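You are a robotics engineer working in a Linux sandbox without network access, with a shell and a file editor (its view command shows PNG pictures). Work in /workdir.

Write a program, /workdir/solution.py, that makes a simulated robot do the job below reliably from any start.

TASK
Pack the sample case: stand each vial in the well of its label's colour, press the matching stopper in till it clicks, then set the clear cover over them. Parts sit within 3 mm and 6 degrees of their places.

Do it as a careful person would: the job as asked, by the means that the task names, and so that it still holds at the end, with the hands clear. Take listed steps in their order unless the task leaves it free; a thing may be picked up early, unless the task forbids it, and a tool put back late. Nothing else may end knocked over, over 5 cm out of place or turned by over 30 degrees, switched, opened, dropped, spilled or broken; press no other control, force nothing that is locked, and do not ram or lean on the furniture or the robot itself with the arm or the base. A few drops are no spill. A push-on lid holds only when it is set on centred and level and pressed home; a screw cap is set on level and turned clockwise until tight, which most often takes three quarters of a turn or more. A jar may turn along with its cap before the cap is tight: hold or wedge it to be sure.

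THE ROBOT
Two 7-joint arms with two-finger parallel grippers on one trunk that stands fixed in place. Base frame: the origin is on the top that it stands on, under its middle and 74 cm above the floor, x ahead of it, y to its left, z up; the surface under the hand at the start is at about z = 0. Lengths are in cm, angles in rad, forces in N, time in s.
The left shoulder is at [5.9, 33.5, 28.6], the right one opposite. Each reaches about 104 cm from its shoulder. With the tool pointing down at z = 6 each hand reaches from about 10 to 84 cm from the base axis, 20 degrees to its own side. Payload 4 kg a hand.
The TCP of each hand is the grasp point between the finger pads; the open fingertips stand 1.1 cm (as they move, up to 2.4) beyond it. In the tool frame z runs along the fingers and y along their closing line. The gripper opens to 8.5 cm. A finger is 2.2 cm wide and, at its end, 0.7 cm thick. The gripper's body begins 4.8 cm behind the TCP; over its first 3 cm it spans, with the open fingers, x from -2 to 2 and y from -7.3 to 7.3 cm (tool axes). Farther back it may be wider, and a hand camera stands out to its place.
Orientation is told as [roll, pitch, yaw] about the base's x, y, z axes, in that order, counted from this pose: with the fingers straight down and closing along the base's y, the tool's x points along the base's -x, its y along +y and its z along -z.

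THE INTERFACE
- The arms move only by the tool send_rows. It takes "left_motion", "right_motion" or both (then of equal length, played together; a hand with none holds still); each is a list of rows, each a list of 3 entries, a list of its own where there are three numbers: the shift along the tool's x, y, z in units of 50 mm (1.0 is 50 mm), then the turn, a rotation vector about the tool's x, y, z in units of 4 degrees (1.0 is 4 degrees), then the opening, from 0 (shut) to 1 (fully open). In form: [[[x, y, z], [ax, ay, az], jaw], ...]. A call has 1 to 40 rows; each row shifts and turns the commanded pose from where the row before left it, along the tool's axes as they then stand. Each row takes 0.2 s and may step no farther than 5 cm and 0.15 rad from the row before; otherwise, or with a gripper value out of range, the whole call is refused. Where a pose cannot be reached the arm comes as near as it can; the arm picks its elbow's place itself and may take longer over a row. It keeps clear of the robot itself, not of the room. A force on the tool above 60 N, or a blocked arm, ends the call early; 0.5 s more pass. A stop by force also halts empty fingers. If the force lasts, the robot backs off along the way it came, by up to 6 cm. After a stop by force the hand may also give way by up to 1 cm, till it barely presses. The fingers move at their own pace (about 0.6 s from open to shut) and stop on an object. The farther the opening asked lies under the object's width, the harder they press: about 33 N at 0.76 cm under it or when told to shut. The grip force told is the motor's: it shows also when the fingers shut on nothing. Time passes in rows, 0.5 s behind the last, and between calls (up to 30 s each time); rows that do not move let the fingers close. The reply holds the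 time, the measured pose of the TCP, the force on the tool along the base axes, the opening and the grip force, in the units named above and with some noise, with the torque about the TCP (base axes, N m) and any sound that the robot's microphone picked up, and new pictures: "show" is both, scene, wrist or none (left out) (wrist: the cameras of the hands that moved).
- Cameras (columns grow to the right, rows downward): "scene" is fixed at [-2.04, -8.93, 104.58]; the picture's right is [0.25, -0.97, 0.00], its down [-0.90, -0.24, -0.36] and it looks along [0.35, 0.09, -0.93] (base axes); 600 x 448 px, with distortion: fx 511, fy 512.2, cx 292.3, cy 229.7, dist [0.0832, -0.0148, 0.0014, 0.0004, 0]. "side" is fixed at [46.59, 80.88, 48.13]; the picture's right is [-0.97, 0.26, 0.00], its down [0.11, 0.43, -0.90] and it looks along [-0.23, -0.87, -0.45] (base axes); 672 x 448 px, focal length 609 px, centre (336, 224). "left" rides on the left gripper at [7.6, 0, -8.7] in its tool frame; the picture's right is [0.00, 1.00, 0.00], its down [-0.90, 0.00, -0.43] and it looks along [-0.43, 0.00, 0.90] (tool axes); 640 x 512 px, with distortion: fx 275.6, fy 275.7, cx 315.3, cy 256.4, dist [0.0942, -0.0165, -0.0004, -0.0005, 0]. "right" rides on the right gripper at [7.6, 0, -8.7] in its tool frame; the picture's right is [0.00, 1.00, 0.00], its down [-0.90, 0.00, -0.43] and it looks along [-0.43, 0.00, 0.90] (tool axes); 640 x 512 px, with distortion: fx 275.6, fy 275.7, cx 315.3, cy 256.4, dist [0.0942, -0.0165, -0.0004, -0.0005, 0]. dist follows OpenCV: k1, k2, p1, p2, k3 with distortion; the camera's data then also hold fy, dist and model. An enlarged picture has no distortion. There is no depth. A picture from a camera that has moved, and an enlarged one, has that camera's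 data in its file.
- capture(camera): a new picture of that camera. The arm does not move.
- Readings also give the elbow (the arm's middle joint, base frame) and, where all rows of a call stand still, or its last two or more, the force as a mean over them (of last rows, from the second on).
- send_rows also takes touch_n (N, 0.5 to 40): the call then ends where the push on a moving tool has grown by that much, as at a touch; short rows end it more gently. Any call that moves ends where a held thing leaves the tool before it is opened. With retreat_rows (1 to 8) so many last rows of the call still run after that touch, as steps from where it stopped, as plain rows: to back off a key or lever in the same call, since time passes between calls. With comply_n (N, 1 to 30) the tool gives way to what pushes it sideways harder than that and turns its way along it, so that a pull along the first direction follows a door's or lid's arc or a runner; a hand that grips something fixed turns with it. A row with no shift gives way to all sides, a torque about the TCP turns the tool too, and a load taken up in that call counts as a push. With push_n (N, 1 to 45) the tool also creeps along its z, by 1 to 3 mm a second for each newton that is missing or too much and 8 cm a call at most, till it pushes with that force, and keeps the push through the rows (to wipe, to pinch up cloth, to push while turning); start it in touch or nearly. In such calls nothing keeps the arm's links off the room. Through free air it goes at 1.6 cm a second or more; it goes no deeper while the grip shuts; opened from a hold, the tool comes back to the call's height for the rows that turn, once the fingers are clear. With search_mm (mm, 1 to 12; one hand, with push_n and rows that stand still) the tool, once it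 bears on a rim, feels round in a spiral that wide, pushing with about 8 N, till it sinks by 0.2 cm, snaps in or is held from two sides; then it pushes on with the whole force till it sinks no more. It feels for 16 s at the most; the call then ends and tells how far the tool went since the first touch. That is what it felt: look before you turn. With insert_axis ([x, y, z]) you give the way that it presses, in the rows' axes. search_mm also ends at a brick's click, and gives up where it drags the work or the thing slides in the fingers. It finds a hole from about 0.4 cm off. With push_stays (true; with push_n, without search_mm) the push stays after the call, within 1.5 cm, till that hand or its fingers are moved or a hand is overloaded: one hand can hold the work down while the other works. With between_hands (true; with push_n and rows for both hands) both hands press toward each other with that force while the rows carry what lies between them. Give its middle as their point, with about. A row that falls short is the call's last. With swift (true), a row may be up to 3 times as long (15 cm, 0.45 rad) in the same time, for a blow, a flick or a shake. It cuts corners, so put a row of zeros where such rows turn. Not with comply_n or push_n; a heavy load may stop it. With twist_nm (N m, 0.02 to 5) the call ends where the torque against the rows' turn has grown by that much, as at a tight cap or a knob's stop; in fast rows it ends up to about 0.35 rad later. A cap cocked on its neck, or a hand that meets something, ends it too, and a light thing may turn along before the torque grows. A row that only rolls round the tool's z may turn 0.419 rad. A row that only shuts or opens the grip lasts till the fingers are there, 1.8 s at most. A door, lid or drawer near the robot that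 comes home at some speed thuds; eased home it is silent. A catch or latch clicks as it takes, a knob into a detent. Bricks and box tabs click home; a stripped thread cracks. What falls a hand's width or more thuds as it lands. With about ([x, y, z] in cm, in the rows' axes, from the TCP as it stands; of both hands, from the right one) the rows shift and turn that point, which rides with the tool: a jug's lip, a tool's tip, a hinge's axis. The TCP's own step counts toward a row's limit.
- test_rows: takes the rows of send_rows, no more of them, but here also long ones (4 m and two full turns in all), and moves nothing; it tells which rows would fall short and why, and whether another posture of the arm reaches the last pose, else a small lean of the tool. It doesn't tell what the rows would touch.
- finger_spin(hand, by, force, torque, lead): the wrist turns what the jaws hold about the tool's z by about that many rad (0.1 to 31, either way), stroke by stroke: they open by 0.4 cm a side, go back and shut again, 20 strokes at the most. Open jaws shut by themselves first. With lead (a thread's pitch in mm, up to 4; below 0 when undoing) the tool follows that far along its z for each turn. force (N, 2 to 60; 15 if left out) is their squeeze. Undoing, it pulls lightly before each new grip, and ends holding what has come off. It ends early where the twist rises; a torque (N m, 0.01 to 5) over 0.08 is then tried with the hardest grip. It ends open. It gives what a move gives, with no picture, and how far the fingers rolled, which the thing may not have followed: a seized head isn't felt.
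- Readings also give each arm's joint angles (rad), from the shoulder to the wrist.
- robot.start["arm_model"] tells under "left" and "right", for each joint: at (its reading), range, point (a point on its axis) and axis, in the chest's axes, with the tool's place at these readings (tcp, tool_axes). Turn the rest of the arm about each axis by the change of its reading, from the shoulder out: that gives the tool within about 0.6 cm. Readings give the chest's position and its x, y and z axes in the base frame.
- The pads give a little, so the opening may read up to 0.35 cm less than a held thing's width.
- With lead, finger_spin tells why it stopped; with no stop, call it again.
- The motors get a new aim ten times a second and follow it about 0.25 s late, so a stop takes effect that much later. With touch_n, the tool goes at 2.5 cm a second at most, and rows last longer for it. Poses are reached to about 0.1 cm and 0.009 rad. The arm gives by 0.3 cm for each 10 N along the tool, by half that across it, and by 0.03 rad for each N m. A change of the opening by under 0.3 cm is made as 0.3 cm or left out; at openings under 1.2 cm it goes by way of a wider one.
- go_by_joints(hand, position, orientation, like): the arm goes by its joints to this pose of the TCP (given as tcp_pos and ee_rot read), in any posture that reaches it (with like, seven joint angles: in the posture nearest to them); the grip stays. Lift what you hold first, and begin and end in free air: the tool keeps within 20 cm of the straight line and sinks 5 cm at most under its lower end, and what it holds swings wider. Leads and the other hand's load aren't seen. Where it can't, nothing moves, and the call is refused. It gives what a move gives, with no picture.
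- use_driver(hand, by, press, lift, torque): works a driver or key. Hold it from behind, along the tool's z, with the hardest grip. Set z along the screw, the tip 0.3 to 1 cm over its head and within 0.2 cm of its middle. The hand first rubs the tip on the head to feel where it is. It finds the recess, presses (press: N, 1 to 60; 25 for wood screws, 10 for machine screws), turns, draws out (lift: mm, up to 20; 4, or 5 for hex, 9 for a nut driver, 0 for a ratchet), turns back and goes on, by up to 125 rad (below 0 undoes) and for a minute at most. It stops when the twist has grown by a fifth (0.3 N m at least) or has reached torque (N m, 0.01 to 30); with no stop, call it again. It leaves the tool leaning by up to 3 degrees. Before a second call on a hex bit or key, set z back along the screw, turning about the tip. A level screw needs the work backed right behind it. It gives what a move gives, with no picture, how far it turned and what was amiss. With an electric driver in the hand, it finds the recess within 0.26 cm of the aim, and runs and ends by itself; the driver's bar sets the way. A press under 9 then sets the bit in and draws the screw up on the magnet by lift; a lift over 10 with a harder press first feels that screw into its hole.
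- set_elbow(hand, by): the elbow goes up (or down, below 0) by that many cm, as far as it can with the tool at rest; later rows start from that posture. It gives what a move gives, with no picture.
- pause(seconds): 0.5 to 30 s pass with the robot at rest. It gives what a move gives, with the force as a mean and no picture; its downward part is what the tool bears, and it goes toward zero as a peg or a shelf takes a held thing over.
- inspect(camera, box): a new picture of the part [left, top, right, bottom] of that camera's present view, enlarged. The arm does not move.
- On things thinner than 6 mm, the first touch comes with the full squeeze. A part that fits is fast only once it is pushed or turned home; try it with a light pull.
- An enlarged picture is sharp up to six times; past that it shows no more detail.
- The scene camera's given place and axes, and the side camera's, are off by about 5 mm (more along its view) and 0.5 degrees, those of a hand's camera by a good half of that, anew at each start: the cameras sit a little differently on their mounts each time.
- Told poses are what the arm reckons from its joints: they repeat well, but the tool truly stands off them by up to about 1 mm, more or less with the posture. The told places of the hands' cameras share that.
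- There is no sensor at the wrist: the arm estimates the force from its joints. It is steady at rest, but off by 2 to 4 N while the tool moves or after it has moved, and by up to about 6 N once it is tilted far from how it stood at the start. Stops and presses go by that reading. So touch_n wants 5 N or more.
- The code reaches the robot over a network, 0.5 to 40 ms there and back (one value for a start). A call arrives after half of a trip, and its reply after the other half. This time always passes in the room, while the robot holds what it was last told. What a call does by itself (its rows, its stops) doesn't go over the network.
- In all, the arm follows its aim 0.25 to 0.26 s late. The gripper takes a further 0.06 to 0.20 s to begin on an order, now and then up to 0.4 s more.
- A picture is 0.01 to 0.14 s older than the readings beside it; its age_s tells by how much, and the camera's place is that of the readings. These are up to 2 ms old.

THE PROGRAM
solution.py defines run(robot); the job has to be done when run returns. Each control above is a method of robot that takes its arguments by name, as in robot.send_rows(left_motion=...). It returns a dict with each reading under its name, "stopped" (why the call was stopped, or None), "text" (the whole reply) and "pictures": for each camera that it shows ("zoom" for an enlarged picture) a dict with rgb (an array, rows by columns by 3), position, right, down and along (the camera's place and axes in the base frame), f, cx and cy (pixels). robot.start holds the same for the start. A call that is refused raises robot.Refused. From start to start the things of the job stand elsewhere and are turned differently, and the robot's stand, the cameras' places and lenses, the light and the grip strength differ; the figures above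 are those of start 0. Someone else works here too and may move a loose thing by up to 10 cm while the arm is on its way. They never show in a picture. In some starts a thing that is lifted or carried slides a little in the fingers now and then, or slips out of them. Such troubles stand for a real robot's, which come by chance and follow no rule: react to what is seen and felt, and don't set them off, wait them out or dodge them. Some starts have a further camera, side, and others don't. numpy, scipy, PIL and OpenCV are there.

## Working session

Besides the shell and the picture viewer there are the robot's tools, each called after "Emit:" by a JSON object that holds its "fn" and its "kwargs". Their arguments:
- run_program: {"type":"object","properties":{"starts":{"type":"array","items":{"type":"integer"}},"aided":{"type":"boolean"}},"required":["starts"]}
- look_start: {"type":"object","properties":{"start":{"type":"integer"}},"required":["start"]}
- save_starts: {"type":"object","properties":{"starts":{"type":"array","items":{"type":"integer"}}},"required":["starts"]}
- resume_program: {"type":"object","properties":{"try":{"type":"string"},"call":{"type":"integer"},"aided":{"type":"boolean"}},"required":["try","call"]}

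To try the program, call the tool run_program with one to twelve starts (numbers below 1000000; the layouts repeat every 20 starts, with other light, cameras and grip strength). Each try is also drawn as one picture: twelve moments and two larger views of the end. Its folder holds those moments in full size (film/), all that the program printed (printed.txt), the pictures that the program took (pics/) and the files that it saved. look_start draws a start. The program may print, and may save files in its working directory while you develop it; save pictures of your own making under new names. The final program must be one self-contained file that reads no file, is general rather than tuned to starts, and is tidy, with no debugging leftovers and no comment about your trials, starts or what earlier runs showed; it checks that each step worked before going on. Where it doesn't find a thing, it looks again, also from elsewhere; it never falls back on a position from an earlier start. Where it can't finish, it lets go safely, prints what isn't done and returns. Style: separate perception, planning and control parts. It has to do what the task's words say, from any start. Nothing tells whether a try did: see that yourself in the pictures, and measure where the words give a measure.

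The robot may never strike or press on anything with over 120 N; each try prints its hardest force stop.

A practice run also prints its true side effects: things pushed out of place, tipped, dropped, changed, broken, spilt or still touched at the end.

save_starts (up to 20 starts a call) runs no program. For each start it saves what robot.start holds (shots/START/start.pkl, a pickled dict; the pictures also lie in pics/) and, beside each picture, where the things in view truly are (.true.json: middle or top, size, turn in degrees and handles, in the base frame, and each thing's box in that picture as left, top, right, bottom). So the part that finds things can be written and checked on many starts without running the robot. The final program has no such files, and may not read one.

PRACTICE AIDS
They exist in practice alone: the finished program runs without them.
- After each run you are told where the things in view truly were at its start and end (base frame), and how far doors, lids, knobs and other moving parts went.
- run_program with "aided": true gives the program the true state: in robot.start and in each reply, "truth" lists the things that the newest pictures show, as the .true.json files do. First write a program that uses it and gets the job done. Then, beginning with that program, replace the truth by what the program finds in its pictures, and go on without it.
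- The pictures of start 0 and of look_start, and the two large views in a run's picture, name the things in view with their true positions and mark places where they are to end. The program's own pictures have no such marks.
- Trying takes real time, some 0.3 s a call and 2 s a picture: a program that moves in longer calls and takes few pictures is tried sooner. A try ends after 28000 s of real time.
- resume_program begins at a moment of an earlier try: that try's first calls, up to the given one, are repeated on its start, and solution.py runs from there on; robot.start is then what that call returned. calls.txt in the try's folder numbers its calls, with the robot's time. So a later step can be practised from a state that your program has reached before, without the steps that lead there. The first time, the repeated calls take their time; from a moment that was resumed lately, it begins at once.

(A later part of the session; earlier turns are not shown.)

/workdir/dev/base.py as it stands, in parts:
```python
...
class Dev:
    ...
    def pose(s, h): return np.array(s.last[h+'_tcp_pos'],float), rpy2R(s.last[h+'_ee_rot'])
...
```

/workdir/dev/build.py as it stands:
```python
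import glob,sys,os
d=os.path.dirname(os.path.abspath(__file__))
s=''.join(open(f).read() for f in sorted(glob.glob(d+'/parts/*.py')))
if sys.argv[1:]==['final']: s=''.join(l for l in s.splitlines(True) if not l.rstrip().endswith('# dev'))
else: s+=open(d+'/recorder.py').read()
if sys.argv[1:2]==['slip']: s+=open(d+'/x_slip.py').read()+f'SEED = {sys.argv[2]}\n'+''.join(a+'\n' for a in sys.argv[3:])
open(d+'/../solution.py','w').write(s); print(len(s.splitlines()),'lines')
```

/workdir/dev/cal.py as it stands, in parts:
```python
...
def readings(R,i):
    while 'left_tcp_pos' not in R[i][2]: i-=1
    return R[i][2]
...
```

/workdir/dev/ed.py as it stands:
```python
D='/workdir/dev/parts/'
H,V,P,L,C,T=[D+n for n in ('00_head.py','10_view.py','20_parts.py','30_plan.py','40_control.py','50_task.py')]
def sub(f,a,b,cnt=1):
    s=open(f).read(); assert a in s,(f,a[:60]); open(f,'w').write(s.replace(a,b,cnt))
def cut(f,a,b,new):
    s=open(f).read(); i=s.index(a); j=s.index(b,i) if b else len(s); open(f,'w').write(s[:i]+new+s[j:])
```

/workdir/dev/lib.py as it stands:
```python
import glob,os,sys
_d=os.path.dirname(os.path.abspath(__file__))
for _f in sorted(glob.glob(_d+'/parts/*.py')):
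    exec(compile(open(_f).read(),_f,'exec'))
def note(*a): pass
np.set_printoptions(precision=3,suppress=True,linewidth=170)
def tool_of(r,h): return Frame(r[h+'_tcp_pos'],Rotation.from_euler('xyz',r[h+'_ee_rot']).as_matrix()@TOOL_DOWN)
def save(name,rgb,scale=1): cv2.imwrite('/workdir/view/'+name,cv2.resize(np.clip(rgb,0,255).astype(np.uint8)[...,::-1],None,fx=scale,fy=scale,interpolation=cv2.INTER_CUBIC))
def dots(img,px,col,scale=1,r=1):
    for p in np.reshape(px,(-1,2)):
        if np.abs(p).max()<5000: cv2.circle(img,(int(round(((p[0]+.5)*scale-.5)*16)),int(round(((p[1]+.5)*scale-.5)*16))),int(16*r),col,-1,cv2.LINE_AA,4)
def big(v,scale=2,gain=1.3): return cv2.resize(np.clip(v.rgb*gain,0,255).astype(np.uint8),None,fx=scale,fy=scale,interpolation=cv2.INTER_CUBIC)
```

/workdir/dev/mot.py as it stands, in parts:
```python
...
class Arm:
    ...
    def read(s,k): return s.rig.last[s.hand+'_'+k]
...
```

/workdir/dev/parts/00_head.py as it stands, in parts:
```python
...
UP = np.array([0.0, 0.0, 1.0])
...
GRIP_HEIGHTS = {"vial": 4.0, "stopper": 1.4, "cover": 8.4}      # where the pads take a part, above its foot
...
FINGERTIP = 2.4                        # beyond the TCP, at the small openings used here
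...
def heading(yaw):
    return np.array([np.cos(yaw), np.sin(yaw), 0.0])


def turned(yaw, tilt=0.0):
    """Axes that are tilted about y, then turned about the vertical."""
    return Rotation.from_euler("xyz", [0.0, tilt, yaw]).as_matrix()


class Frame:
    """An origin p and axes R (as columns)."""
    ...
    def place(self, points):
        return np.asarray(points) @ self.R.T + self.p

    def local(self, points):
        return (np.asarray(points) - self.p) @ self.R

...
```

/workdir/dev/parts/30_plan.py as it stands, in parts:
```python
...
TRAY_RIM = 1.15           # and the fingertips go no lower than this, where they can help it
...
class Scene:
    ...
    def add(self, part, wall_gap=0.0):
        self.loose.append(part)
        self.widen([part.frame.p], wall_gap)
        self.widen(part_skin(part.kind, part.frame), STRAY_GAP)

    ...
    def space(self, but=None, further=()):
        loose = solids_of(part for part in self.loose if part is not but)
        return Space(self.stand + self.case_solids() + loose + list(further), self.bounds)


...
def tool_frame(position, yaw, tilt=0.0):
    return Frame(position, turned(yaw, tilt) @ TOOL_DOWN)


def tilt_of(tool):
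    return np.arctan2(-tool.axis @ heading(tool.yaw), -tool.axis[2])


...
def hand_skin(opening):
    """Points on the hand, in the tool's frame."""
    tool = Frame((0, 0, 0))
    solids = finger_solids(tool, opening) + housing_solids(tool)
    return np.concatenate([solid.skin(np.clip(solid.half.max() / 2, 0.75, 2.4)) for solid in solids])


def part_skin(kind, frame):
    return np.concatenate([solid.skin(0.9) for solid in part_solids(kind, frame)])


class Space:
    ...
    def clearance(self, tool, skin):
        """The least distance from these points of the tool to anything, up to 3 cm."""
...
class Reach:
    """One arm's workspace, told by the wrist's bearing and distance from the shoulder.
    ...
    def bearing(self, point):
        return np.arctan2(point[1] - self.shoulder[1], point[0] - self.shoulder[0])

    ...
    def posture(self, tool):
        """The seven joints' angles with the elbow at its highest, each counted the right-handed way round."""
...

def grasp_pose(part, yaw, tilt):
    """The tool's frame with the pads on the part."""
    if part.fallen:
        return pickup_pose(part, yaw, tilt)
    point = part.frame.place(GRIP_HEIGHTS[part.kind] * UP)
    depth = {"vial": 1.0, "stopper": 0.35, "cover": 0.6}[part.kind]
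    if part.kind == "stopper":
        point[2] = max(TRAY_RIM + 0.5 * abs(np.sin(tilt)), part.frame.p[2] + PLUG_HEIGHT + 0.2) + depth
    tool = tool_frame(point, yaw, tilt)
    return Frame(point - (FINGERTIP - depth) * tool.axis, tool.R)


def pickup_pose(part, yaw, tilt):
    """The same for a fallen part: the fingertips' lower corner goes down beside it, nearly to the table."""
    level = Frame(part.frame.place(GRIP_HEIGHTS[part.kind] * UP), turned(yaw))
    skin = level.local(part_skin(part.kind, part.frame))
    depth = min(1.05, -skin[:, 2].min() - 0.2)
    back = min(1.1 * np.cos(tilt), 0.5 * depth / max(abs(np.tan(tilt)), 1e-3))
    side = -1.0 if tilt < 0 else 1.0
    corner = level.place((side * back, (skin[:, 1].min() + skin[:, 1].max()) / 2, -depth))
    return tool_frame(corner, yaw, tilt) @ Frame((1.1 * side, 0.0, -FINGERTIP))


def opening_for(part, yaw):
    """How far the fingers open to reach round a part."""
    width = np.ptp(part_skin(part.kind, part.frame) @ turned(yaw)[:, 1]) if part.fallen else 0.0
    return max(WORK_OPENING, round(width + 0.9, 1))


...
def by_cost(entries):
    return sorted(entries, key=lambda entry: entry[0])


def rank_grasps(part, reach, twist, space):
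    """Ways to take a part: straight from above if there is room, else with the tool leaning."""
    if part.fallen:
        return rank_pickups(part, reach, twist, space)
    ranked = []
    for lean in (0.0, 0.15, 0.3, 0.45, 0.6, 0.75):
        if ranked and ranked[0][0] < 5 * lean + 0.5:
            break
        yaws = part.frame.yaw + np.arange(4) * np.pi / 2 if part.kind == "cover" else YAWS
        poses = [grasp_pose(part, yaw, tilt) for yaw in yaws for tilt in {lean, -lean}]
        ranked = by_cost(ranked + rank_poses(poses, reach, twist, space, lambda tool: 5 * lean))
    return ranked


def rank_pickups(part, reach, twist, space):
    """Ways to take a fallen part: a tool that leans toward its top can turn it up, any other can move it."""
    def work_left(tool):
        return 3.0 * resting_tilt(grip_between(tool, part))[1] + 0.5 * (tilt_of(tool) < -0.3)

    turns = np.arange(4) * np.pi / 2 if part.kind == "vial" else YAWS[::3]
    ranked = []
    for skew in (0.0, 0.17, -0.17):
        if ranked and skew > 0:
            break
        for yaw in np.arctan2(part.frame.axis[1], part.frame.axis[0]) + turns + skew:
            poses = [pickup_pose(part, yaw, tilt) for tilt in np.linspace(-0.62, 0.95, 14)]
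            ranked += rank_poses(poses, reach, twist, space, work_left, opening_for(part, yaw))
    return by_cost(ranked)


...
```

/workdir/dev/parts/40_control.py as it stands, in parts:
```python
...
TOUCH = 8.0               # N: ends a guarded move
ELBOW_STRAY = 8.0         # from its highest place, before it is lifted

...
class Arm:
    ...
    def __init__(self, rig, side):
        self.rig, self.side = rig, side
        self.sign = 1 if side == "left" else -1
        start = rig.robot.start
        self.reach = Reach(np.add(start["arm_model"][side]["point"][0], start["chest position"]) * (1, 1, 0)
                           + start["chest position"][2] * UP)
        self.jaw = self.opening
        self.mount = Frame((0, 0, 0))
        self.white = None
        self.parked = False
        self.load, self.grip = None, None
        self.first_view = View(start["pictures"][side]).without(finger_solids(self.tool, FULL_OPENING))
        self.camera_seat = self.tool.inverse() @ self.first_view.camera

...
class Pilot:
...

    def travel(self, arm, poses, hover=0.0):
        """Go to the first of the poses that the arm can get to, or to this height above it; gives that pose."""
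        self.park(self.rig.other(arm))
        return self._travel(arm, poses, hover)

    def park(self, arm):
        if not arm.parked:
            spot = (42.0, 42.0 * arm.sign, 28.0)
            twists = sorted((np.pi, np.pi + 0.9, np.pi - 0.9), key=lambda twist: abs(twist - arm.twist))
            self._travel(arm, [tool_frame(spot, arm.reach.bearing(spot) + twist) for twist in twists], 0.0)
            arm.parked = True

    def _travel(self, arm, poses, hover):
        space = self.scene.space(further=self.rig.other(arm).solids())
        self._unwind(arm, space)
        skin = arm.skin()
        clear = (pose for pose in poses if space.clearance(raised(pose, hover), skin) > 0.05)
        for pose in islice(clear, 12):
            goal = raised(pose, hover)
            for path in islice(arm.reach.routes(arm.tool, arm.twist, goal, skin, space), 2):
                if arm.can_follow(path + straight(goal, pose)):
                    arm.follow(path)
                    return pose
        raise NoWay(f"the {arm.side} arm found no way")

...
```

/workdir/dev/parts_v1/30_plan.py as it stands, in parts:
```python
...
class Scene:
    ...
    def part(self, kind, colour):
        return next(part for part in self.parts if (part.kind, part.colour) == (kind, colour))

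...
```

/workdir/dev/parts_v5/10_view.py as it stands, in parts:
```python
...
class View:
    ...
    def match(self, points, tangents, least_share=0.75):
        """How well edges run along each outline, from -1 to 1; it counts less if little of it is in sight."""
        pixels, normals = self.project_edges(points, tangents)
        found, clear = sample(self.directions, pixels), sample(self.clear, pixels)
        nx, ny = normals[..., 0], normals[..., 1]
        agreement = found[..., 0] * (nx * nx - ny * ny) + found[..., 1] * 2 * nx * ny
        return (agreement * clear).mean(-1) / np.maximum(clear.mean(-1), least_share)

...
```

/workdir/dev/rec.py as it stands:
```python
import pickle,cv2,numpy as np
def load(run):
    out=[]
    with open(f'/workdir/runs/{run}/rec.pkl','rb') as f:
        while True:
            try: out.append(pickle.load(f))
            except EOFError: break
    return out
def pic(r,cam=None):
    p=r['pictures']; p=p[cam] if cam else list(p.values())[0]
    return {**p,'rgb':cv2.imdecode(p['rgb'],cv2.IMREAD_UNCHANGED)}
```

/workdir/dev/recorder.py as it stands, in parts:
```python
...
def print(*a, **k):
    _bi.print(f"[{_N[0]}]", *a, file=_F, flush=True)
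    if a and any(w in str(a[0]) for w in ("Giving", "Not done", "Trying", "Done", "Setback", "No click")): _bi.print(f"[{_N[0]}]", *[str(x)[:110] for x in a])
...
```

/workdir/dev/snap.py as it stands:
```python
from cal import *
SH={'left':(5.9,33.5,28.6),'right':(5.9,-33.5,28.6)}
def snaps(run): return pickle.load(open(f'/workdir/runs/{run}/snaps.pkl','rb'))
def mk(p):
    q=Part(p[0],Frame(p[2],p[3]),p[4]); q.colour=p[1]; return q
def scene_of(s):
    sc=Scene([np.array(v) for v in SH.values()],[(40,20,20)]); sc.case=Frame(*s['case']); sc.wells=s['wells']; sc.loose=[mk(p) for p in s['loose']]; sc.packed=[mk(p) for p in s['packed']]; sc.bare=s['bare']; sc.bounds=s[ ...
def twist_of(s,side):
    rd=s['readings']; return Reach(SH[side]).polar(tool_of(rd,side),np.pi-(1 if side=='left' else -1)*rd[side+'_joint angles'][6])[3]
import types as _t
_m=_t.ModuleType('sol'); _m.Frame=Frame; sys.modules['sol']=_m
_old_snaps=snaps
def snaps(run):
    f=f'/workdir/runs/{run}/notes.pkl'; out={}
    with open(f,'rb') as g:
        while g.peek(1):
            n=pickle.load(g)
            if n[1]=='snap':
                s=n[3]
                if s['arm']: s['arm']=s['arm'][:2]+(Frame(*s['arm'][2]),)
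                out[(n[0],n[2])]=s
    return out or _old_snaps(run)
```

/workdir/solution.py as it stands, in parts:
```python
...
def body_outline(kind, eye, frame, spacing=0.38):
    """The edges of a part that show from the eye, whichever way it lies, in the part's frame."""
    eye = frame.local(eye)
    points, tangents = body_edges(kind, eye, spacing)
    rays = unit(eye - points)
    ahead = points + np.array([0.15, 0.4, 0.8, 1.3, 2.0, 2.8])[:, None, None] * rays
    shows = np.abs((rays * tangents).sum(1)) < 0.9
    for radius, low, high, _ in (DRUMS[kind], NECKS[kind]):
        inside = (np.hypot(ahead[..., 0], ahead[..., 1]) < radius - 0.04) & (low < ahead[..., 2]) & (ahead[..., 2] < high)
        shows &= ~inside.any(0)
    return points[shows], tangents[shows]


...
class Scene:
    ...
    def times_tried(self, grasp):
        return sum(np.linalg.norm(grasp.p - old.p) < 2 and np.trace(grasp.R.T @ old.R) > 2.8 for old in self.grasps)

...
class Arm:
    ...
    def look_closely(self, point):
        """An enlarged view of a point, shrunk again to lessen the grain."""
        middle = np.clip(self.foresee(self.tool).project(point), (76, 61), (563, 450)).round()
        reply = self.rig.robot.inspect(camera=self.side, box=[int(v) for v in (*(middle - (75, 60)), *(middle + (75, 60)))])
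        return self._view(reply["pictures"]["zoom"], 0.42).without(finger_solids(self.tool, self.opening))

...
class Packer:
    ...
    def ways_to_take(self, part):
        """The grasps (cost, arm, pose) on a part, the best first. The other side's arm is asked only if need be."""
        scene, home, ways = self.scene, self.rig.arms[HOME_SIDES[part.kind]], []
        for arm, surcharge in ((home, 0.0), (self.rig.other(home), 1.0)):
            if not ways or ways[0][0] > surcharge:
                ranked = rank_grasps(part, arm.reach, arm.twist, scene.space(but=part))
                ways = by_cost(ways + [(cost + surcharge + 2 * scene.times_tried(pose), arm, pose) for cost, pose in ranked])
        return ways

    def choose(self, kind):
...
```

```bash
cd /workdir/runs && for r in 008_start2 009_start17 009_start5 009_start7 009_start8 009_start14 012_start15 015_start49 016_start62; do echo "== $r"; awk '/practice drop/{pd=NR} /  grasp /{g=$0} /  grip /{h=$0} /left the tool/{ if (NR-pd>4 || pd==0) {print g; print h; print $0}}' $r/log.txt | sed 's/array//g; s/  */ /g' | cut -c1-120; done; echo; grep -h "  grasp" 011*/log.txt 014*/log.txt 015*/log.txt 016*/log.txt | awk '{t=$(NF-2); if (t<0) t=-t; b=(t<0.05)?"0":(t<0.35)?"<.35":(t<0.5)?"<.5":">=.5"; c[b]++} END{for (k in c) print k,c[k]}'
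```

```text
== 008_start2
[310] grasp right [ 10.66 -42.24 3.47] 2.27 -0.6 1.44
[295] grip 2.52 [ 0.46 -0.02 3.71 -0.3 2.62] (([0. , 0.04, 0.03, 0. ]), 0.71)
[312] stopped: stopped in row 3 (right hand): the held thing left the tool; the commanded pose is now the measured one
== 009_start17
[301] grasp right [ 13.04 -42.72 3.56] 2.44 -0.45 3.0
[303] grip 2.52 [ 0.74 0. 3.61 -0.45 -2.44] (([ 0.01, 0.07, -0.05, -0. ]), 0.73)
[305] stopped: stopped in row 15 (right hand): the held thing left the tool; the commanded pose is now the measured one
[318] grasp right [ 29.06 -33.31 4.18] -2.27 -0.15 3.0
[324] grip 2.64 [ 0.3 -0.04 3.28 -0.15 2.27] (([-0.05, 0.03, 0.02, 0.01]), 0.38) (([-0.08, 0.04, 0.07, 0.01]), 0.38)
[326] stopped: stopped in row 5 (right hand): the held thing left the tool; the commanded pose is now the measured one
== 009_start5
[113] grasp left [27.65 28.65 5.66] -2.62 -0.15 3.0
[115] grip 2.41 [ 0.67 0. 5.32 -0.15 2.62] (([ 0.08, 0.04, -0.18, -0. ]), 0.74)
[117] stopped: stopped in row 9 (left hand): the held thing left the tool; the commanded pose is now the measured one
[368] grasp left [ 11.65 -20.69 3.55] 2.09 0.0 1.05
[370] grip 2.52 [ 0.02 0. 3.62 -0.01 -2.09] (([-0.02, 0.12, -0.03, 0. ]), 0.59)
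[372] stopped: stopped in row 5 (left hand): the held thing left the tool; the commanded pose is now the measured one
== 009_start7
[96] grasp left [33.69 32.21 5.68] 2.62 0.0 2.08
[98] grip 2.37 [-0.05 0. 5.46 -0. -2.62] (([ 0.06, 0.05, -0.12, 0. ]), 0.73)
[100] stopped: stopped in row 9 (left hand): the held thing left the tool; the commanded pose is now the measured one
== 009_start8
[53] grasp left [46.86 15.77 5.68] 2.09 0.0 3.0
[55] grip 2.39 [-0.02 0. 5.38 -0. -2.1 ] (([ 0.05, -0.06, -0.12, -0. ]), 0.72)
[57] stopped: stopped in row 9 (left hand): the held thing left the tool; the commanded pose is now the measured one
== 009_start14
[380] grasp right [ 46.9 -31.36 10.42] 1.88 0.0 3.0
[382] grip 2.21 [ 0.04 0. 10.2 -0. -0. ] (([ 0.18, 0.01, -0.15, -0.01]), 0.96)
[384] stopped: stopped in row 4 (right hand): the held thing left the tool; the commanded pose is now the measured one
== 012_start15
[1127] grasp left [41.84 4.35 2.53] 2.75 0.0 3.0 0.04
[1115] grip 2.36 [ 0.03 -0.03 5.28 0. 2.09] (([-0.03, 0.1 , -0.04, 0. ]), 0.56)
[1130] stopped: stopped in row 6 (left hand): the held thing left the tool; the commanded pose is now the measured one
== 015_start49
[537] grasp right [ 3.3 -44.44 3.47] 1.57 -0.6 3.0 0.03
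[539] grip 2.55 (([-0.06, -0.1 , 0.03, 0. ]), 0.83)
[541] stopped: stopped in row 25 (right hand): the held thing left the tool; the commanded pose is now the measured one
== 016_start62
[309] grasp right [ 10.12 -41.52 3.47] 2.44 -0.6 1.13 -0.08
[311] grip 2.55 (([-0.05, 0.01, 0.03, 0. ]), 0.76)
[313] stopped: stopped in row 18 (right hand): the held thing left the tool; the commanded pose is now the measured one

>=.5 47
<.35 92
<.5 13
0 348
```

```bash
cd /workdir/dev && cat > t_slip.py <<'EOF'
from cal import *
for run,n,side in (('016_start62',313,'right'),('015_start49',541,'right'),('009_start17',305,'right'),('008_start2',312,'right')):
    R=load(run); name,kw,r=R[n]; rd=readings(R,n-1); tool=tool_of(rd,side); re=Reach((5.9,-33.5,28.6))
    print('==',run,name,len(kw[side+'_motion']),'dt',round(r['clock']-rd['clock'],1),r['stopped'][:20])
    print('before',rd[side+'_tcp_pos'],rd[side+'_joint angles']); print('after ',r[side+'_tcp_pos'],r[side+'_joint angles'],r[side+'_opening'],r[side+'_force'])
    row=int(r['stopped'].split()[3]); f=tool
    for i,(s,t,j) in enumerate(kw[side+'_motion'][:row+1]):
        f=f@Frame(np.array(s)*5,Rotation.from_rotvec(np.array(t)*4,degrees=True).as_matrix())
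        if i%2==0 or i>row-4: print(i+1,f.p.round(1),round(np.linalg.norm(s)*5,1),round(np.radians(np.linalg.norm(t)*4),2),re.posture(f).round(2))
    del R
EOF
python3 t_slip.py
```

```text
== 016_start62 send_rows 34 dt 4.1 stopped in row 18 (r
before [10.22, -41.52, 3.38] [-0.524, 0.749, 0.44, 2.477, -0.283, 0.583, 0.527]
after  [27.07, -38.2, 13.89] [0.361, 0.428, 0.127, 2.204, 0.368, 1.026, 0.414] 0.0 [2.1, 0.3, -0.6]
1 [ 10.2 -41.5   6. ] 2.6 0.0 [-0.83  0.62  0.    2.47 -0.12  0.66 -0.01]
3 [ 10.3 -41.4  11.2] 2.6 0.0 [-0.83  0.43  0.    2.43 -0.09  0.88 -0.04]
5 [ 10.3 -41.4  13.8] 0.0 0.0 [-0.83  0.34  0.    2.4  -0.08  1.   -0.06]
7 [ 11.9 -42.5  13.8] 1.0 0.13 [-0.64  0.35  0.    2.37 -0.14  1.01 -0.1 ]
9 [ 14.1 -43.2  13.8] 1.2 0.13 [-0.46  0.37  0.    2.34 -0.19  1.02 -0.14]
11 [ 16.9 -43.3  13.8] 1.4 0.13 [-0.28  0.38  0.    2.3  -0.24  1.03 -0.19]
13 [ 20.1 -42.7  13.8] 1.7 0.13 [-0.1   0.4   0.    2.27 -0.29  1.04 -0.24]
15 [ 23.4 -41.2  13.8] 1.9 0.13 [ 0.08  0.42  0.    2.24 -0.34  1.04 -0.29]
16 [ 25.1 -40.   13.8] 2.0 0.13 [ 0.17  0.42  0.    2.22 -0.37  1.04 -0.31]
17 [ 26.7 -38.6  13.8] 2.1 0.13 [ 0.26  0.43  0.    2.2  -0.39  1.05 -0.34]
18 [ 28.2 -36.9  13.8] 2.3 0.13 [ 0.35  0.44  0.    2.18 -0.42  1.05 -0.36]
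19 [ 29.7 -35.   13.8] 2.4 0.13 [ 0.44  0.45  0.    2.17 -0.44  1.04 -0.39]
== 015_start49 send_rows 40 dt 5.5 stopped in row 25 (r
before [3.35, -44.47, 3.5] [-1.393, 0.735, 0.382, 2.391, -0.25, 0.67, 0.431]
after  [26.2, -45.93, 13.69] [-0.105, 0.407, -0.192, 2.281, 0.648, 0.986, 0.386] 0.0 [-1.3, -3.1, 2.6]
1 [  3.3 -44.5   6.1] 2.6 0.0 [-1.67  0.62  0.    2.39 -0.07  0.73 -0.03]
3 [  3.2 -44.5  11.2] 2.6 0.0 [-1.67  0.45  0.    2.36 -0.06  0.93 -0.04]
5 [  3.2 -44.5  13.8] 0.0 0.0 [-1.67  0.37  0.    2.33 -0.06  1.04 -0.05]
7 [  3.8 -45.2  13.8] 0.5 0.13 [-1.49  0.37  0.    2.33 -0.12  1.03 -0.09]
9 [  4.6 -46.2  13.8] 0.7 0.13 [-1.31  0.37  0.    2.33 -0.17  1.03 -0.13]
11 [  5.9 -47.3  13.8] 0.9 0.13 [-1.13  0.37  0.    2.32 -0.22  1.03 -0.17]
13 [  7.7 -48.5  13.8] 1.1 0.13 [-0.96  0.38  0.    2.32 -0.28  1.02 -0.21]
15 [ 10.  -49.4  13.8] 1.3 0.13 [-0.78  0.38  0.    2.31 -0.33  1.01 -0.25]
17 [ 12.8 -50.   13.8] 1.5 0.13 [-0.6   0.38  0.    2.31 -0.38  1.   -0.3 ]
19 [ 16.1 -50.1  13.8] 1.7 0.13 [-0.42  0.38  0.    2.3  -0.44  0.99 -0.34]
21 [ 19.7 -49.4  13.8] 1.9 0.13 [-0.25  0.39  0.    2.29 -0.49  0.97 -0.38]
23 [ 23.4 -47.9  13.8] 2.1 0.13 [-0.07  0.39  0.    2.29 -0.54  0.96 -0.42]
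24 [ 25.3 -46.8  13.8] 2.2 0.13 [ 0.02  0.39  0.    2.29 -0.57  0.95 -0.44]
25 [ 27.1 -45.4  13.8] 2.3 0.13 [ 0.1   0.39  0.    2.28 -0.59  0.94 -0.47]
26 [ 28.9 -43.8  13.8] 2.4 0.13 [ 0.19  0.39  0.    2.28 -0.62  0.93 -0.49]
== 009_start17 send_rows 26 dt 3.6 stopped in row 15 (r
before [13.05, -42.71, 3.52] [-0.66, 0.623, 0.222, 2.505, -0.131, 0.475, 0.3]
after  [33.01, -28.55, 13.85] [0.009, 0.487, 0.01, 1.958, -0.157, 1.134, -0.227] 0.0 [-0.2, -0.5, -0.6]
1 [ 13.1 -42.7   6.1] 2.6 0.0 [-0.8   0.52  0.    2.49 -0.07  0.58 -0.03]
3 [ 13.1 -42.7  11.3] 2.6 0.0 [-0.8   0.32  0.    2.44 -0.06  0.82 -0.06]
5 [ 13.1 -42.7  13.9] 0.0 0.0 [-0.8   0.24  0.    2.41 -0.05  0.94 -0.07]
7 [ 17.9 -42.1  13.9] 2.6 0.04 [-0.62  0.29  0.    2.31 -0.    0.98 -0.  ]
9 [ 22.9 -40.   13.9] 2.8 0.04 [-0.44  0.35  0.    2.22  0.05  1.02  0.06]
11 [ 27.5 -36.5  13.9] 3.0 0.04 [-0.26  0.4   0.    2.12  0.1   1.07  0.13]
13 [ 31.4 -31.5  13.9] 3.2 0.04 [-0.08  0.45  0.    2.01  0.14  1.11  0.2 ]
14 [ 32.9 -28.6  13.9] 3.3 0.04 [0.01 0.48 0.   1.96 0.16 1.13 0.24]
15 [ 34.2 -25.3  13.9] 3.5 0.04 [0.11 0.51 0.   1.91 0.18 1.15 0.28]
16 [ 35.1 -21.8  13.9] 3.6 0.04 [0.2  0.54 0.   1.85 0.2  1.17 0.32]
== 008_start2 send_rows 7 dt 0.8 stopped in row 3 (ri
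before [10.74, -42.25, 3.54] [-0.833, 0.712, 0.169, 2.426, -0.07, 0.611, 0.195]
after  [10.75, -42.29, 7.28] [-0.813, 0.572, 0.197, 2.423, -0.04, 0.747, 0.178] 0.0 [0.1, 0.4, 0.0]
1 [ 10.7 -42.2   5.4] 1.9 0.0 [-0.94  0.64  0.    2.43 -0.06  0.67 -0.01]
2 [ 10.7 -42.2   7.2] 1.9 0.0 [-0.94  0.58  0.    2.42 -0.06  0.74 -0.01]
3 [ 10.7 -42.2   9.1] 1.9 0.0 [-0.94  0.51  0.    2.41 -0.05  0.82 -0.02]
4 [ 10.7 -42.2  10.9] 1.9 0.0 [-0.94  0.45  0.    2.4  -0.05  0.9  -0.03]
```

```bash
cd /workdir/runs && for r in 011* 012* 014* 015* 016*; do awk -v r=$r '/^\[[0-9]+\] [a-z]+ (vial|stopper|cover) [0-9]/{cur=$2" "$3; k=-9} /  grasp /{t=$(NF-2); g=$0; k=0; if (t>-0.4 && t<0.4) k=-9} /  grip /{ if(k>=0){k++; if(k==1)a=$0; if(k==2){print r,cur,t,a,$0}}}' $r/log.txt; done | sed 's/array//g; s/  */ /g; s/\[[0-9]*\] grip//g' | cut -c1-150
```

```text
011_start17 black stopper -0.45  2.52 [ 0.7 0. 3.64 -0.45 -2.44] (([-0.06, 0.07, -0.01, 0. ]), 0.76)  2.52 [ 0.64 0.07 3.63 -0.45 -2.44] (([-0.05, -0.
011_start2 orange stopper -0.6  2.55 [ 0.98 0. 3.59 -0.6 -2.44] (([-0.06, -0.01, 0.04, 0. ]), 0.75)  2.55 [ 0.92 -0.01 3.62 -0.6 -2.44] (([ 0.08, 0.12
012_start0 purple stopper -0.45  2.52 [ 0.74 0. 3.69 -0.45 2.96] (([-0.08, -0.07, 0.05, 0. ]), 0.64)  2.52 [ 0.66 -0.07 3.74 -0.44 2.96] (([-0. , 0.13
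012_start1 white stopper -0.45  2.53 [ 0.65 0. 3.53 -0.45 2.96] (([-0.08, -0.04, 0.14, 0.01]), 0.72)  2.53 [ 0.57 -0.04 3.67 -0.44 2.96] (([ 0.01, 0.0
012_start1 black stopper -0.6  2.53 [ 0.95 0. 3.56 -0.6 -1.22] (([-0.05, 0.12, 0.02, 0. ]), 0.82)  2.53 [ 0.9 0.12 3.58 -0.59 -1.22] (([-0.12, -0.15, 
012_start12 purple stopper -0.6  2.57 [ 1.01 0. 3.56 -0.6 -2.62] (([-0.08, 0.06, 0.09, -0. ]), 0.84)  2.57 [ 0.93 0.06 3.66 -0.6 -2.62] (([-0.11, 0.04
012_start12 black stopper -0.6  2.52 [ 0.94 0. 3.54 -0.6 2.62] (([-0.02, 0.15, 0.01, 0.01]), 0.76)  2.52 [ 0.92 0.15 3.55 -0.59 2.62] (([ 0.05, -0.07,
014_start0 purple stopper -0.45  2.52 (([-0.03, -0.12, 0.03, 0. ]), 0.63)  2.52 (([-0.05, 0.13, 0.01, -0. ]), 0.68)
014_start1 white stopper -0.45  2.53 (([-0.04, -0.03, 0.01, 0.01]), 0.75)  2.53 (([ 0.01, 0.03, 0.02, -0. ]), 0.79)
014_start12 black stopper -0.6  2.52 (([-0.04, 0.06, 0.07, -0. ]), 0.75)  2.52 (([ 0.02, -0.02, 0.01, 0. ]), 0.8)
014_start12 purple stopper -0.6  2.57 (([-0.07, 0.03, 0.04, -0. ]), 0.76)  2.57 (([-0.06, 0.02, 0. , -0. ]), 0.81)
015_start41 black stopper -0.6  2.51 (([-0.04, 0.11, 0.02, -0. ]), 0.88)  2.51 (([-0.09, -0.01, 0.04, 0. ]), 0.79)
015_start56 white stopper -0.6  2.55 (([-0.04, 0.09, 0.04, -0. ]), 0.64)  2.55 (([ 0.09, -0.02, -0.07, 0.01]), 0.68)
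015_start58 white stopper -0.6  2.51 (([-0.03, 0.04, 0.05, 0. ]), 0.65)  2.51 (([ 0.08, 0.02, -0.04, -0. ]), 0.69)
015_start58 red stopper 0.45  2.57 (([-0.05, 0. , 0.06, 0.01]), 0.79)  2.57 (([ 0.04, 0.01, -0.06, -0.03]), 0.77)
016_start69 orange stopper -0.6  2.53 (([-0.06, -0.04, 0.06, 0. ]), 0.8)  2.53 (([-0.04, 0.11, 0.02, -0. ]), 0.81)
016_start72 white stopper -0.45  2.52 (([-0.03, 0.1 , 0.06, 0.01]), 0.61)  2.52 (([-0.19, -0.06, 0.06, -0. ]), 0.66)
016_start72 purple stopper -0.6  2.56 (([-0.01, 0.01, -0.01, 0.01]), 0.65)  2.56 (([-0.03, 0.06, 0.06, -0. ]), 0.68)
016_start75 orange stopper -0.6  2.53 (([-0.04, 0.08, -0. , 0. ]), 0.83)  2.53 (([ 0.07, 0.07, -0.01, -0. ]), 0.76)
016_start76 white stopper -0.6  2.57 (([-0.03, -0.06, 0.06, -0. ]), 0.77)  2.57 (([ 0.04, 0.01, -0.02, 0. ]), 0.68)
016_start78 black stopper -0.6  2.55 (([-0.05, 0.06, -0.01, 0. ]), 0.7)  2.52 (([-0.11, 0.02, 0.02, -0. ]), 0.52) (([-0.25, -0.02, 0.25, 0.01]), 0.49)
016_start78 white stopper -0.6  2.52 (([-0.03, 0.07, 0.12, 0. ]), 0.73)  2.52 (([ 0.08, 0.03, -0.16, 0. ]), 0.76)
```

```bash
cd /workdir/runs && python3 - <<'EOF'
import re,glob
for f in sorted(glob.glob('0[01]*_start*/log.txt')):
    if f[:3]<'008': continue
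    cur=None;k=0
    for l in open(f):
        m=re.match(r'\[\d+\] (\w+ (vial|stopper|cover)) \d',l)
        if m: cur=m[1];k=0
        if '  grasp ' in l: g=l.split(']')[-1].split()[1]
        if '  grip ' in l:
            k+=1
            fits=[([float(x) for x in a.split(',')],float(b)) for a,b in re.findall(r'array\(\[([^\]]*)\]\), ([-\d.]+)',l)]
            if not fits: continue
            d,mm=max(fits,key=lambda e:e[1])
            if k>1 and (max(abs(d[0]),abs(d[2]))>0.22 or abs(d[3])>0.05): print(f[:11],cur,'tilt',g,k,d,mm,l.split()[2])
EOF
```

```text
008_start15 red stopper tilt 0.0 2 [-0.06, -0.07, 0.27, -0.0] 0.79 2.52
008_start9/ green stopper tilt -0.15 2 [0.03, 0.07, -0.26, 0.01] 0.77 2.57
009_start13 blue vial tilt 0.0 2 [-0.16, 0.0, -0.33, 0.0] 0.72 2.36
009_start14 black vial tilt 0.0 2 [0.05, -0.05, -0.28, -0.0] 0.72 2.37
009_start14 clear cover tilt 0.0 2 [-0.14, 0.02, 0.35, 0.01] 0.93 2.21
011_start17 clear cover tilt 0.0 2 [-0.04, -0.06, 0.41, 0.01] 0.97 2.2
011_start5/ blue vial tilt 0.0 2 [0.03, -0.06, -0.25, 0.0] 0.74 2.41
011_start8/ yellow vial tilt 0.0 2 [-0.12, 0.03, 1.01, 0.05] 0.82 2.36
011_start8/ red stopper tilt 0.0 2 [-0.22, 0.06, 0.24, -0.01] 0.75 2.51
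016_start72 blue stopper tilt -0.15 2 [-0.25, -0.04, -0.04, 0.01] 0.69 2.52
016_start76 green vial tilt 0.0 2 [0.09, -0.03, -0.23, 0.02] 0.76 2.41
016_start76 purple stopper tilt -0.3 2 [0.22, 0.06, 0.29, -0.0] 0.77 2.51
```

```bash
cd /workdir/dev && cat > t_cost.py <<'EOF'
from snap import *
import glob
seen=set()
for f in sorted(glob.glob('/workdir/runs/01[2-9]*/notes.pkl')):
    run=f.split('/')[-2]; lay=int(run.split('start')[1])%20
    if lay in seen: continue
    try: S=snaps(run)
    except Exception: continue
    s=next((s for (n,t),s in S.items() if t=='choose' and len(s['packed'])==8),None)
    if s is None: continue
    seen.add(lay); sc=scene_of(s); out=[]
    for p in sc.loose:
        if p.kind!='stopper': continue
        w=by_cost((c+(side=='left'),side,q) for side,v in SH.items() for c,q in rank_grasps(p,Reach(v),np.pi,sc.space(but=p)))
        if not w: out.append(f'{p.frame.p[:2].round()} none')
        elif abs(tilt_of(w[0][2]))>0.2:
            q=w[0][2]; ov=np.linspace(0,2,101); l=q.local(p.frame.place(ov[:,None]*UP)); inside=(np.abs(l[:,0])<1.1)&(l[:,2]<FINGERTIP)
            out.append(f'{w[0][1][0]} t{tilt_of(q):.2f} cl{sc.space(but=p).clearance(q,hand_skin(3.6)):.1f} ov{inside.sum()*.02:.2f}')
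    print(lay,' | '.join(out))
EOF
python3 t_cost.py; python3 - <<'EOF'
from ed import *
cut(L,"def grasp_pose(part, yaw, tilt):","def opening_for",'''def grasp_pose(part, yaw, tilt):
    """The tool's frame with the pads on the part. On a low part they go as deep as they can."""
    point = part.frame.place(GRIP_HEIGHTS[part.kind] * UP)
    if part.fallen:
        level = Frame(point, turned(yaw))
        skin = level.local(part_skin(part.kind, part.frame))
        middle = level.place((0.0, (skin[:, 1].min() + skin[:, 1].max()) / 2, 0.0))
        return corner_pose(middle, min(1.05, -skin[:, 2].min() - 0.2), yaw, tilt)
    if part.kind == "stopper":
        return corner_pose(point, min(0.4, point[2] - TRAY_RIM) + 0.45 * abs(np.sin(tilt)), yaw, tilt)
    return tool_frame(point, yaw, tilt) @ Frame((0.0, 0.0, (1.0 if part.kind == "vial" else 0.6) - FINGERTIP))


def corner_pose(point, depth, yaw, tilt):
    """The tool's frame with the pads on a point and the fingertips' lower corner this far below it."""
    side = -1.0 if tilt < 0 else 1.0
    back = min(1.1 * np.cos(tilt), 0.4 * depth / max(abs(np.tan(tilt)), 1e-3))
    corner = point + side * back * heading(yaw) - depth * UP
    return tool_frame(corner, yaw, tilt) @ Frame((1.1 * side, 0.0, -FINGERTIP))


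''')
sub(L,"poses = [pickup_pose(part, yaw, tilt)","poses = [grasp_pose(part, yaw, tilt)")
cut(C,"    def travel(self, arm, poses, hover=0.0):","    def _travel",'''    def travel(self, arm, poses, hover=0.0):
        """Go to the first of the poses that the arm can get to, or to this height above it; gives that pose.

        The other hand is parked first, and parked elsewhere if there is no way past it.
        """
        other, poses = self.rig.other(arm), list(poses)
        first, second = sorted(PARKINGS, key=lambda spot: spot != other.parking)
        with suppress(NoWay):
            self.park(other, first)
            return self._travel(arm, poses, hover)
        self.park(other, second)
        return self._travel(arm, poses, hover)

    def park(self, arm, parking=PARKINGS[0]):
        if arm.parking != parking:
            spot = np.multiply(parking, (1, arm.sign, 1))
            twists = sorted((np.pi, np.pi + 0.9, np.pi - 0.9), key=lambda twist: abs(twist - arm.twist))
            self._travel(arm, [tool_frame(spot, arm.reach.bearing(spot) + twist) for twist in twists], 0.0)
            arm.parking = parking

''')
sub(C,"        self.parked = False\n        self.load","        self.parking = None\n        self.load")
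sub(C,"        self.parked = False\n","        self.parking = None\n")
sub(C,"ELBOW_STRAY = 8.0 ","PARKINGS = ((42.0, 42.0, 28.0), (23.5, 47.0, 28.0))      # for the left hand; the right one's lie opposite\nELBOW_STRAY = 8.0 ")
EOF
echo; python3 t_cost.py; grep -n "parked\|pickup_pose" parts/*.py *.py | cut -c1-120
```

```text
0 
1 r t-0.60 cl2.7 ov0.70
12 l t-0.30 cl0.5 ov0.74 | l t-0.30 cl0.9 ov0.74 | l t0.30 cl1.4 ov1.02 | r t-0.60 cl1.9 ov0.54 | r t-0.30 cl3.0 ov0.64
15 r t-0.60 cl1.9 ov0.60
3 r t-0.45 cl0.9 ov0.56
4 l t-0.30 cl0.9 ov0.56
18 r t-0.30 cl1.5 ov1.02 | l t0.45 cl1.3 ov1.04 | r t-0.60 cl1.4 ov0.64 | r t-0.75 cl0.3 ov0.78 | l t-0.45 cl0.8 ov0.68
2 r t-0.60 cl1.1 ov0.68 | l t-0.30 cl1.5 ov0.72
9 r t-0.45 cl1.3 ov1.04 | r t-0.60 cl3.0 ov0.68
16 r t-0.30 cl2.5 ov1.02 | r t-0.60 cl2.4 ov0.82 | l t-0.30 cl1.1 ov0.92

0 
1 r t-0.60 cl2.9 ov0.94
12 l t-0.30 cl0.5 ov0.84 | r t-0.60 cl1.8 ov0.92 | l t0.30 cl1.2 ov0.92 | r t-0.60 cl1.5 ov0.84 | r t-0.30 cl3.0 ov0.78
15 r t-0.60 cl2.1 ov0.88
3 
4 l t-0.30 cl1.0 ov0.74
18 r t-0.30 cl1.2 ov0.92 | r t-0.30 cl0.9 ov0.92 | r t-0.60 cl1.1 ov0.90 | r t-0.75 cl0.2 ov1.02 | r t-0.60 cl0.5 ov0.90
2 l t0.30 cl0.9 ov0.92 | r t-0.60 cl0.7 ov0.94 | l t-0.30 cl1.2 ov0.84
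9 r t-0.45 cl1.0 ov0.96 | r t-0.60 cl3.0 ov0.94
16 r t-0.30 cl2.5 ov0.92 | r t-0.60 cl2.1 ov1.00 | l t-0.30 cl1.2 ov0.92
parts/40_control.py:221:        The other hand is parked first, and parked elsewhere if there is no way past it.
```

```bash
cd /workdir/dev && python3 - <<'EOF'
from ed import *
sub(L,"min(0.4, point[2] - TRAY_RIM)","min(0.45, point[2] - TRAY_RIM)")
EOF
cat x_slip.py; cat stats.py | head -40; awk 'length>120 && !/# dev$/{print FILENAME": "FNR": "length}' parts/*.py
```

```text
# ---- practice only: let go of some parts in mid-carry, to try the recovery
_follow = Arm.follow
_plan = {}
DROPS = {"vial": 1, "stopper": 2, "cover": 0.7}
def _dropping(self, path):
    if not _plan:
        rng = _plan["rng"] = np.random.default_rng(int(abs(self.rig.robot.start['left_tcp_pos'][0] * 1000)) + SEED)
        _plan["left"] = [f"{c} {k}" for k in ("vial", "stopper") for c in rng.choice(COLOURS[:4] + COLOURS[5:6] + COLOURS[7:], DROPS[k], replace=False)]
        _plan["left"] += ["clear cover"] * int(rng.random() < DROPS["cover"])
    if self.load is None or self.load.fallen or str(self.load) not in _plan["left"] or len(path) < 9:
        return _follow(self, path)
    _plan["left"].remove(str(self.load))
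    k = int(_plan["rng"].integers(3, max(4, min(int(len(path) * 0.75), 19))))
    rows = self._rows(path[:k + 2])
    for row in rows[k:]: row[2] = 0.5
    self._send(rows); print("DROP", self.load, self.tool.p)
    self.set_jaw(0.0)
    raise Setback(f"the {self.side} arm was stopped on its way (practice drop of {self.load})")
Arm.follow = _dropping
import sys,glob,re,os
sys.path.insert(0,'/workdir/dev')
import numpy as np
num=lambda s:[float(x) for x in re.findall(r'-?\d+\.?\d*',s)]
for d in sorted(glob.glob(f'/workdir/runs/{sys.argv[1]}*')):
    L=open(d+'/log.txt').read().splitlines(); cur=''; tou=[]; out=[]; push=[]; seated=[]; case=[]; loc=[]
    for l in L:
        m=re.match(r'\[(\d+)\] (.*)',l)
        if not m: out.append(l); continue
        n,s=m.groups(); w=s.split()
        if re.match(r'\w+ (vial|stopper|cover) \d',s): cur=' '.join(w[:2])
        elif w[0]=='touch':
            v=num(s); tou.append(v[2])
            if abs(v[2])>.3: out.append(f'[{n}] {cur} {s.strip()[:40]}')
        elif w[0]=='search': out.append(f'[{n}] {cur} {s.strip()[:40]}')
        elif w[0]=='push': push.append(int(w[1]))
        elif w[0]=='seated': v=num(s); seated.append(v[0] if v else 0)
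        elif w[0]=='case': case.append(num(s)[-1])
        elif w[0]=='locate': loc.append(num(s)[3])
        elif w[0]=='grip':
            parts=re.findall(r'array\(\[(.*?)\]\), ([-\d.]+)\)',s)
            if len(parts)>1 or max(abs(np.array(num(parts[0][0]))*(1,1,1,4)))>.25: out.append(f'[{n}] {cur} grip '+' | '.join(re.sub(r'\s+','',a)+' '+b for a,b in parts))
        elif w[0]=='stopped:' and 'it sank' not in s: out.append(f'[{n}] {cur} {s.strip()[:150]}')
        elif w[0]=='heard:' and w[1]!='snap': out.append(f'[{n}] {cur} {s.strip()[:100]}')
        elif w[0] in('Setback:','Trying','Giving','No','Not','REFUSED'): out.append(f'[{n}] {s[:150]}')
    print(os.path.basename(d),'pushes',{f:push.count(f) for f in sorted(set(push))},'min seated',min(seated+[1]),'case',min(case+[1]),'locate',min(loc+[1]),'elbow',sum('elbow' in l for l in L))
    for o in out[:int(sys.argv[2]) if sys.argv[2:] else 14]: print('    ',o)
parts/20_parts.py: 99: 122
parts/40_control.py: 203: 124
parts/50_task.py: 241: 125
```

```bash
cd /workdir/dev && python3 - <<'EOF'
from ed import *
sub(P,'''        inside = (np.hypot(ahead[..., 0], ahead[..., 1]) < radius - 0.04) & (low < ahead[..., 2]) & (ahead[..., 2] < high)
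        shows &= ~inside.any(0)''','''        within = np.hypot(ahead[..., 0], ahead[..., 1]) < radius - 0.04
        shows &= ~(within & (low < ahead[..., 2]) & (ahead[..., 2] < high)).any(0)''')
sub(C,'''        reply = self.rig.robot.inspect(camera=self.side, box=[int(v) for v in (*(middle - (75, 60)), *(middle + (75, 60)))])
''','''        box = [int(edge) for edge in np.tile(middle, 2) + (-75, -60, 75, 60)]
        reply = self.rig.robot.inspect(camera=self.side, box=box)
''')
sub(T,'''                ranked = rank_grasps(part, arm.reach, arm.twist, scene.space(but=part))
                ways = by_cost(ways + [(cost + surcharge + 2 * scene.times_tried(pose), arm, pose) for cost, pose in ranked])
''','''                ways = by_cost(ways + [(cost + surcharge + 2 * scene.times_tried(pose), arm, pose) for cost, pose
                                       in rank_grasps(part, arm.reach, arm.twist, scene.space(but=part))])
''')
EOF
cd /workdir && python3 dev/build.py slip 7 'DROPS={"vial":1,"stopper":2,"cover":0}' && python3 -c "import ast;ast.parse(open('solution.py').read())"
```

```text
2123 lines
```

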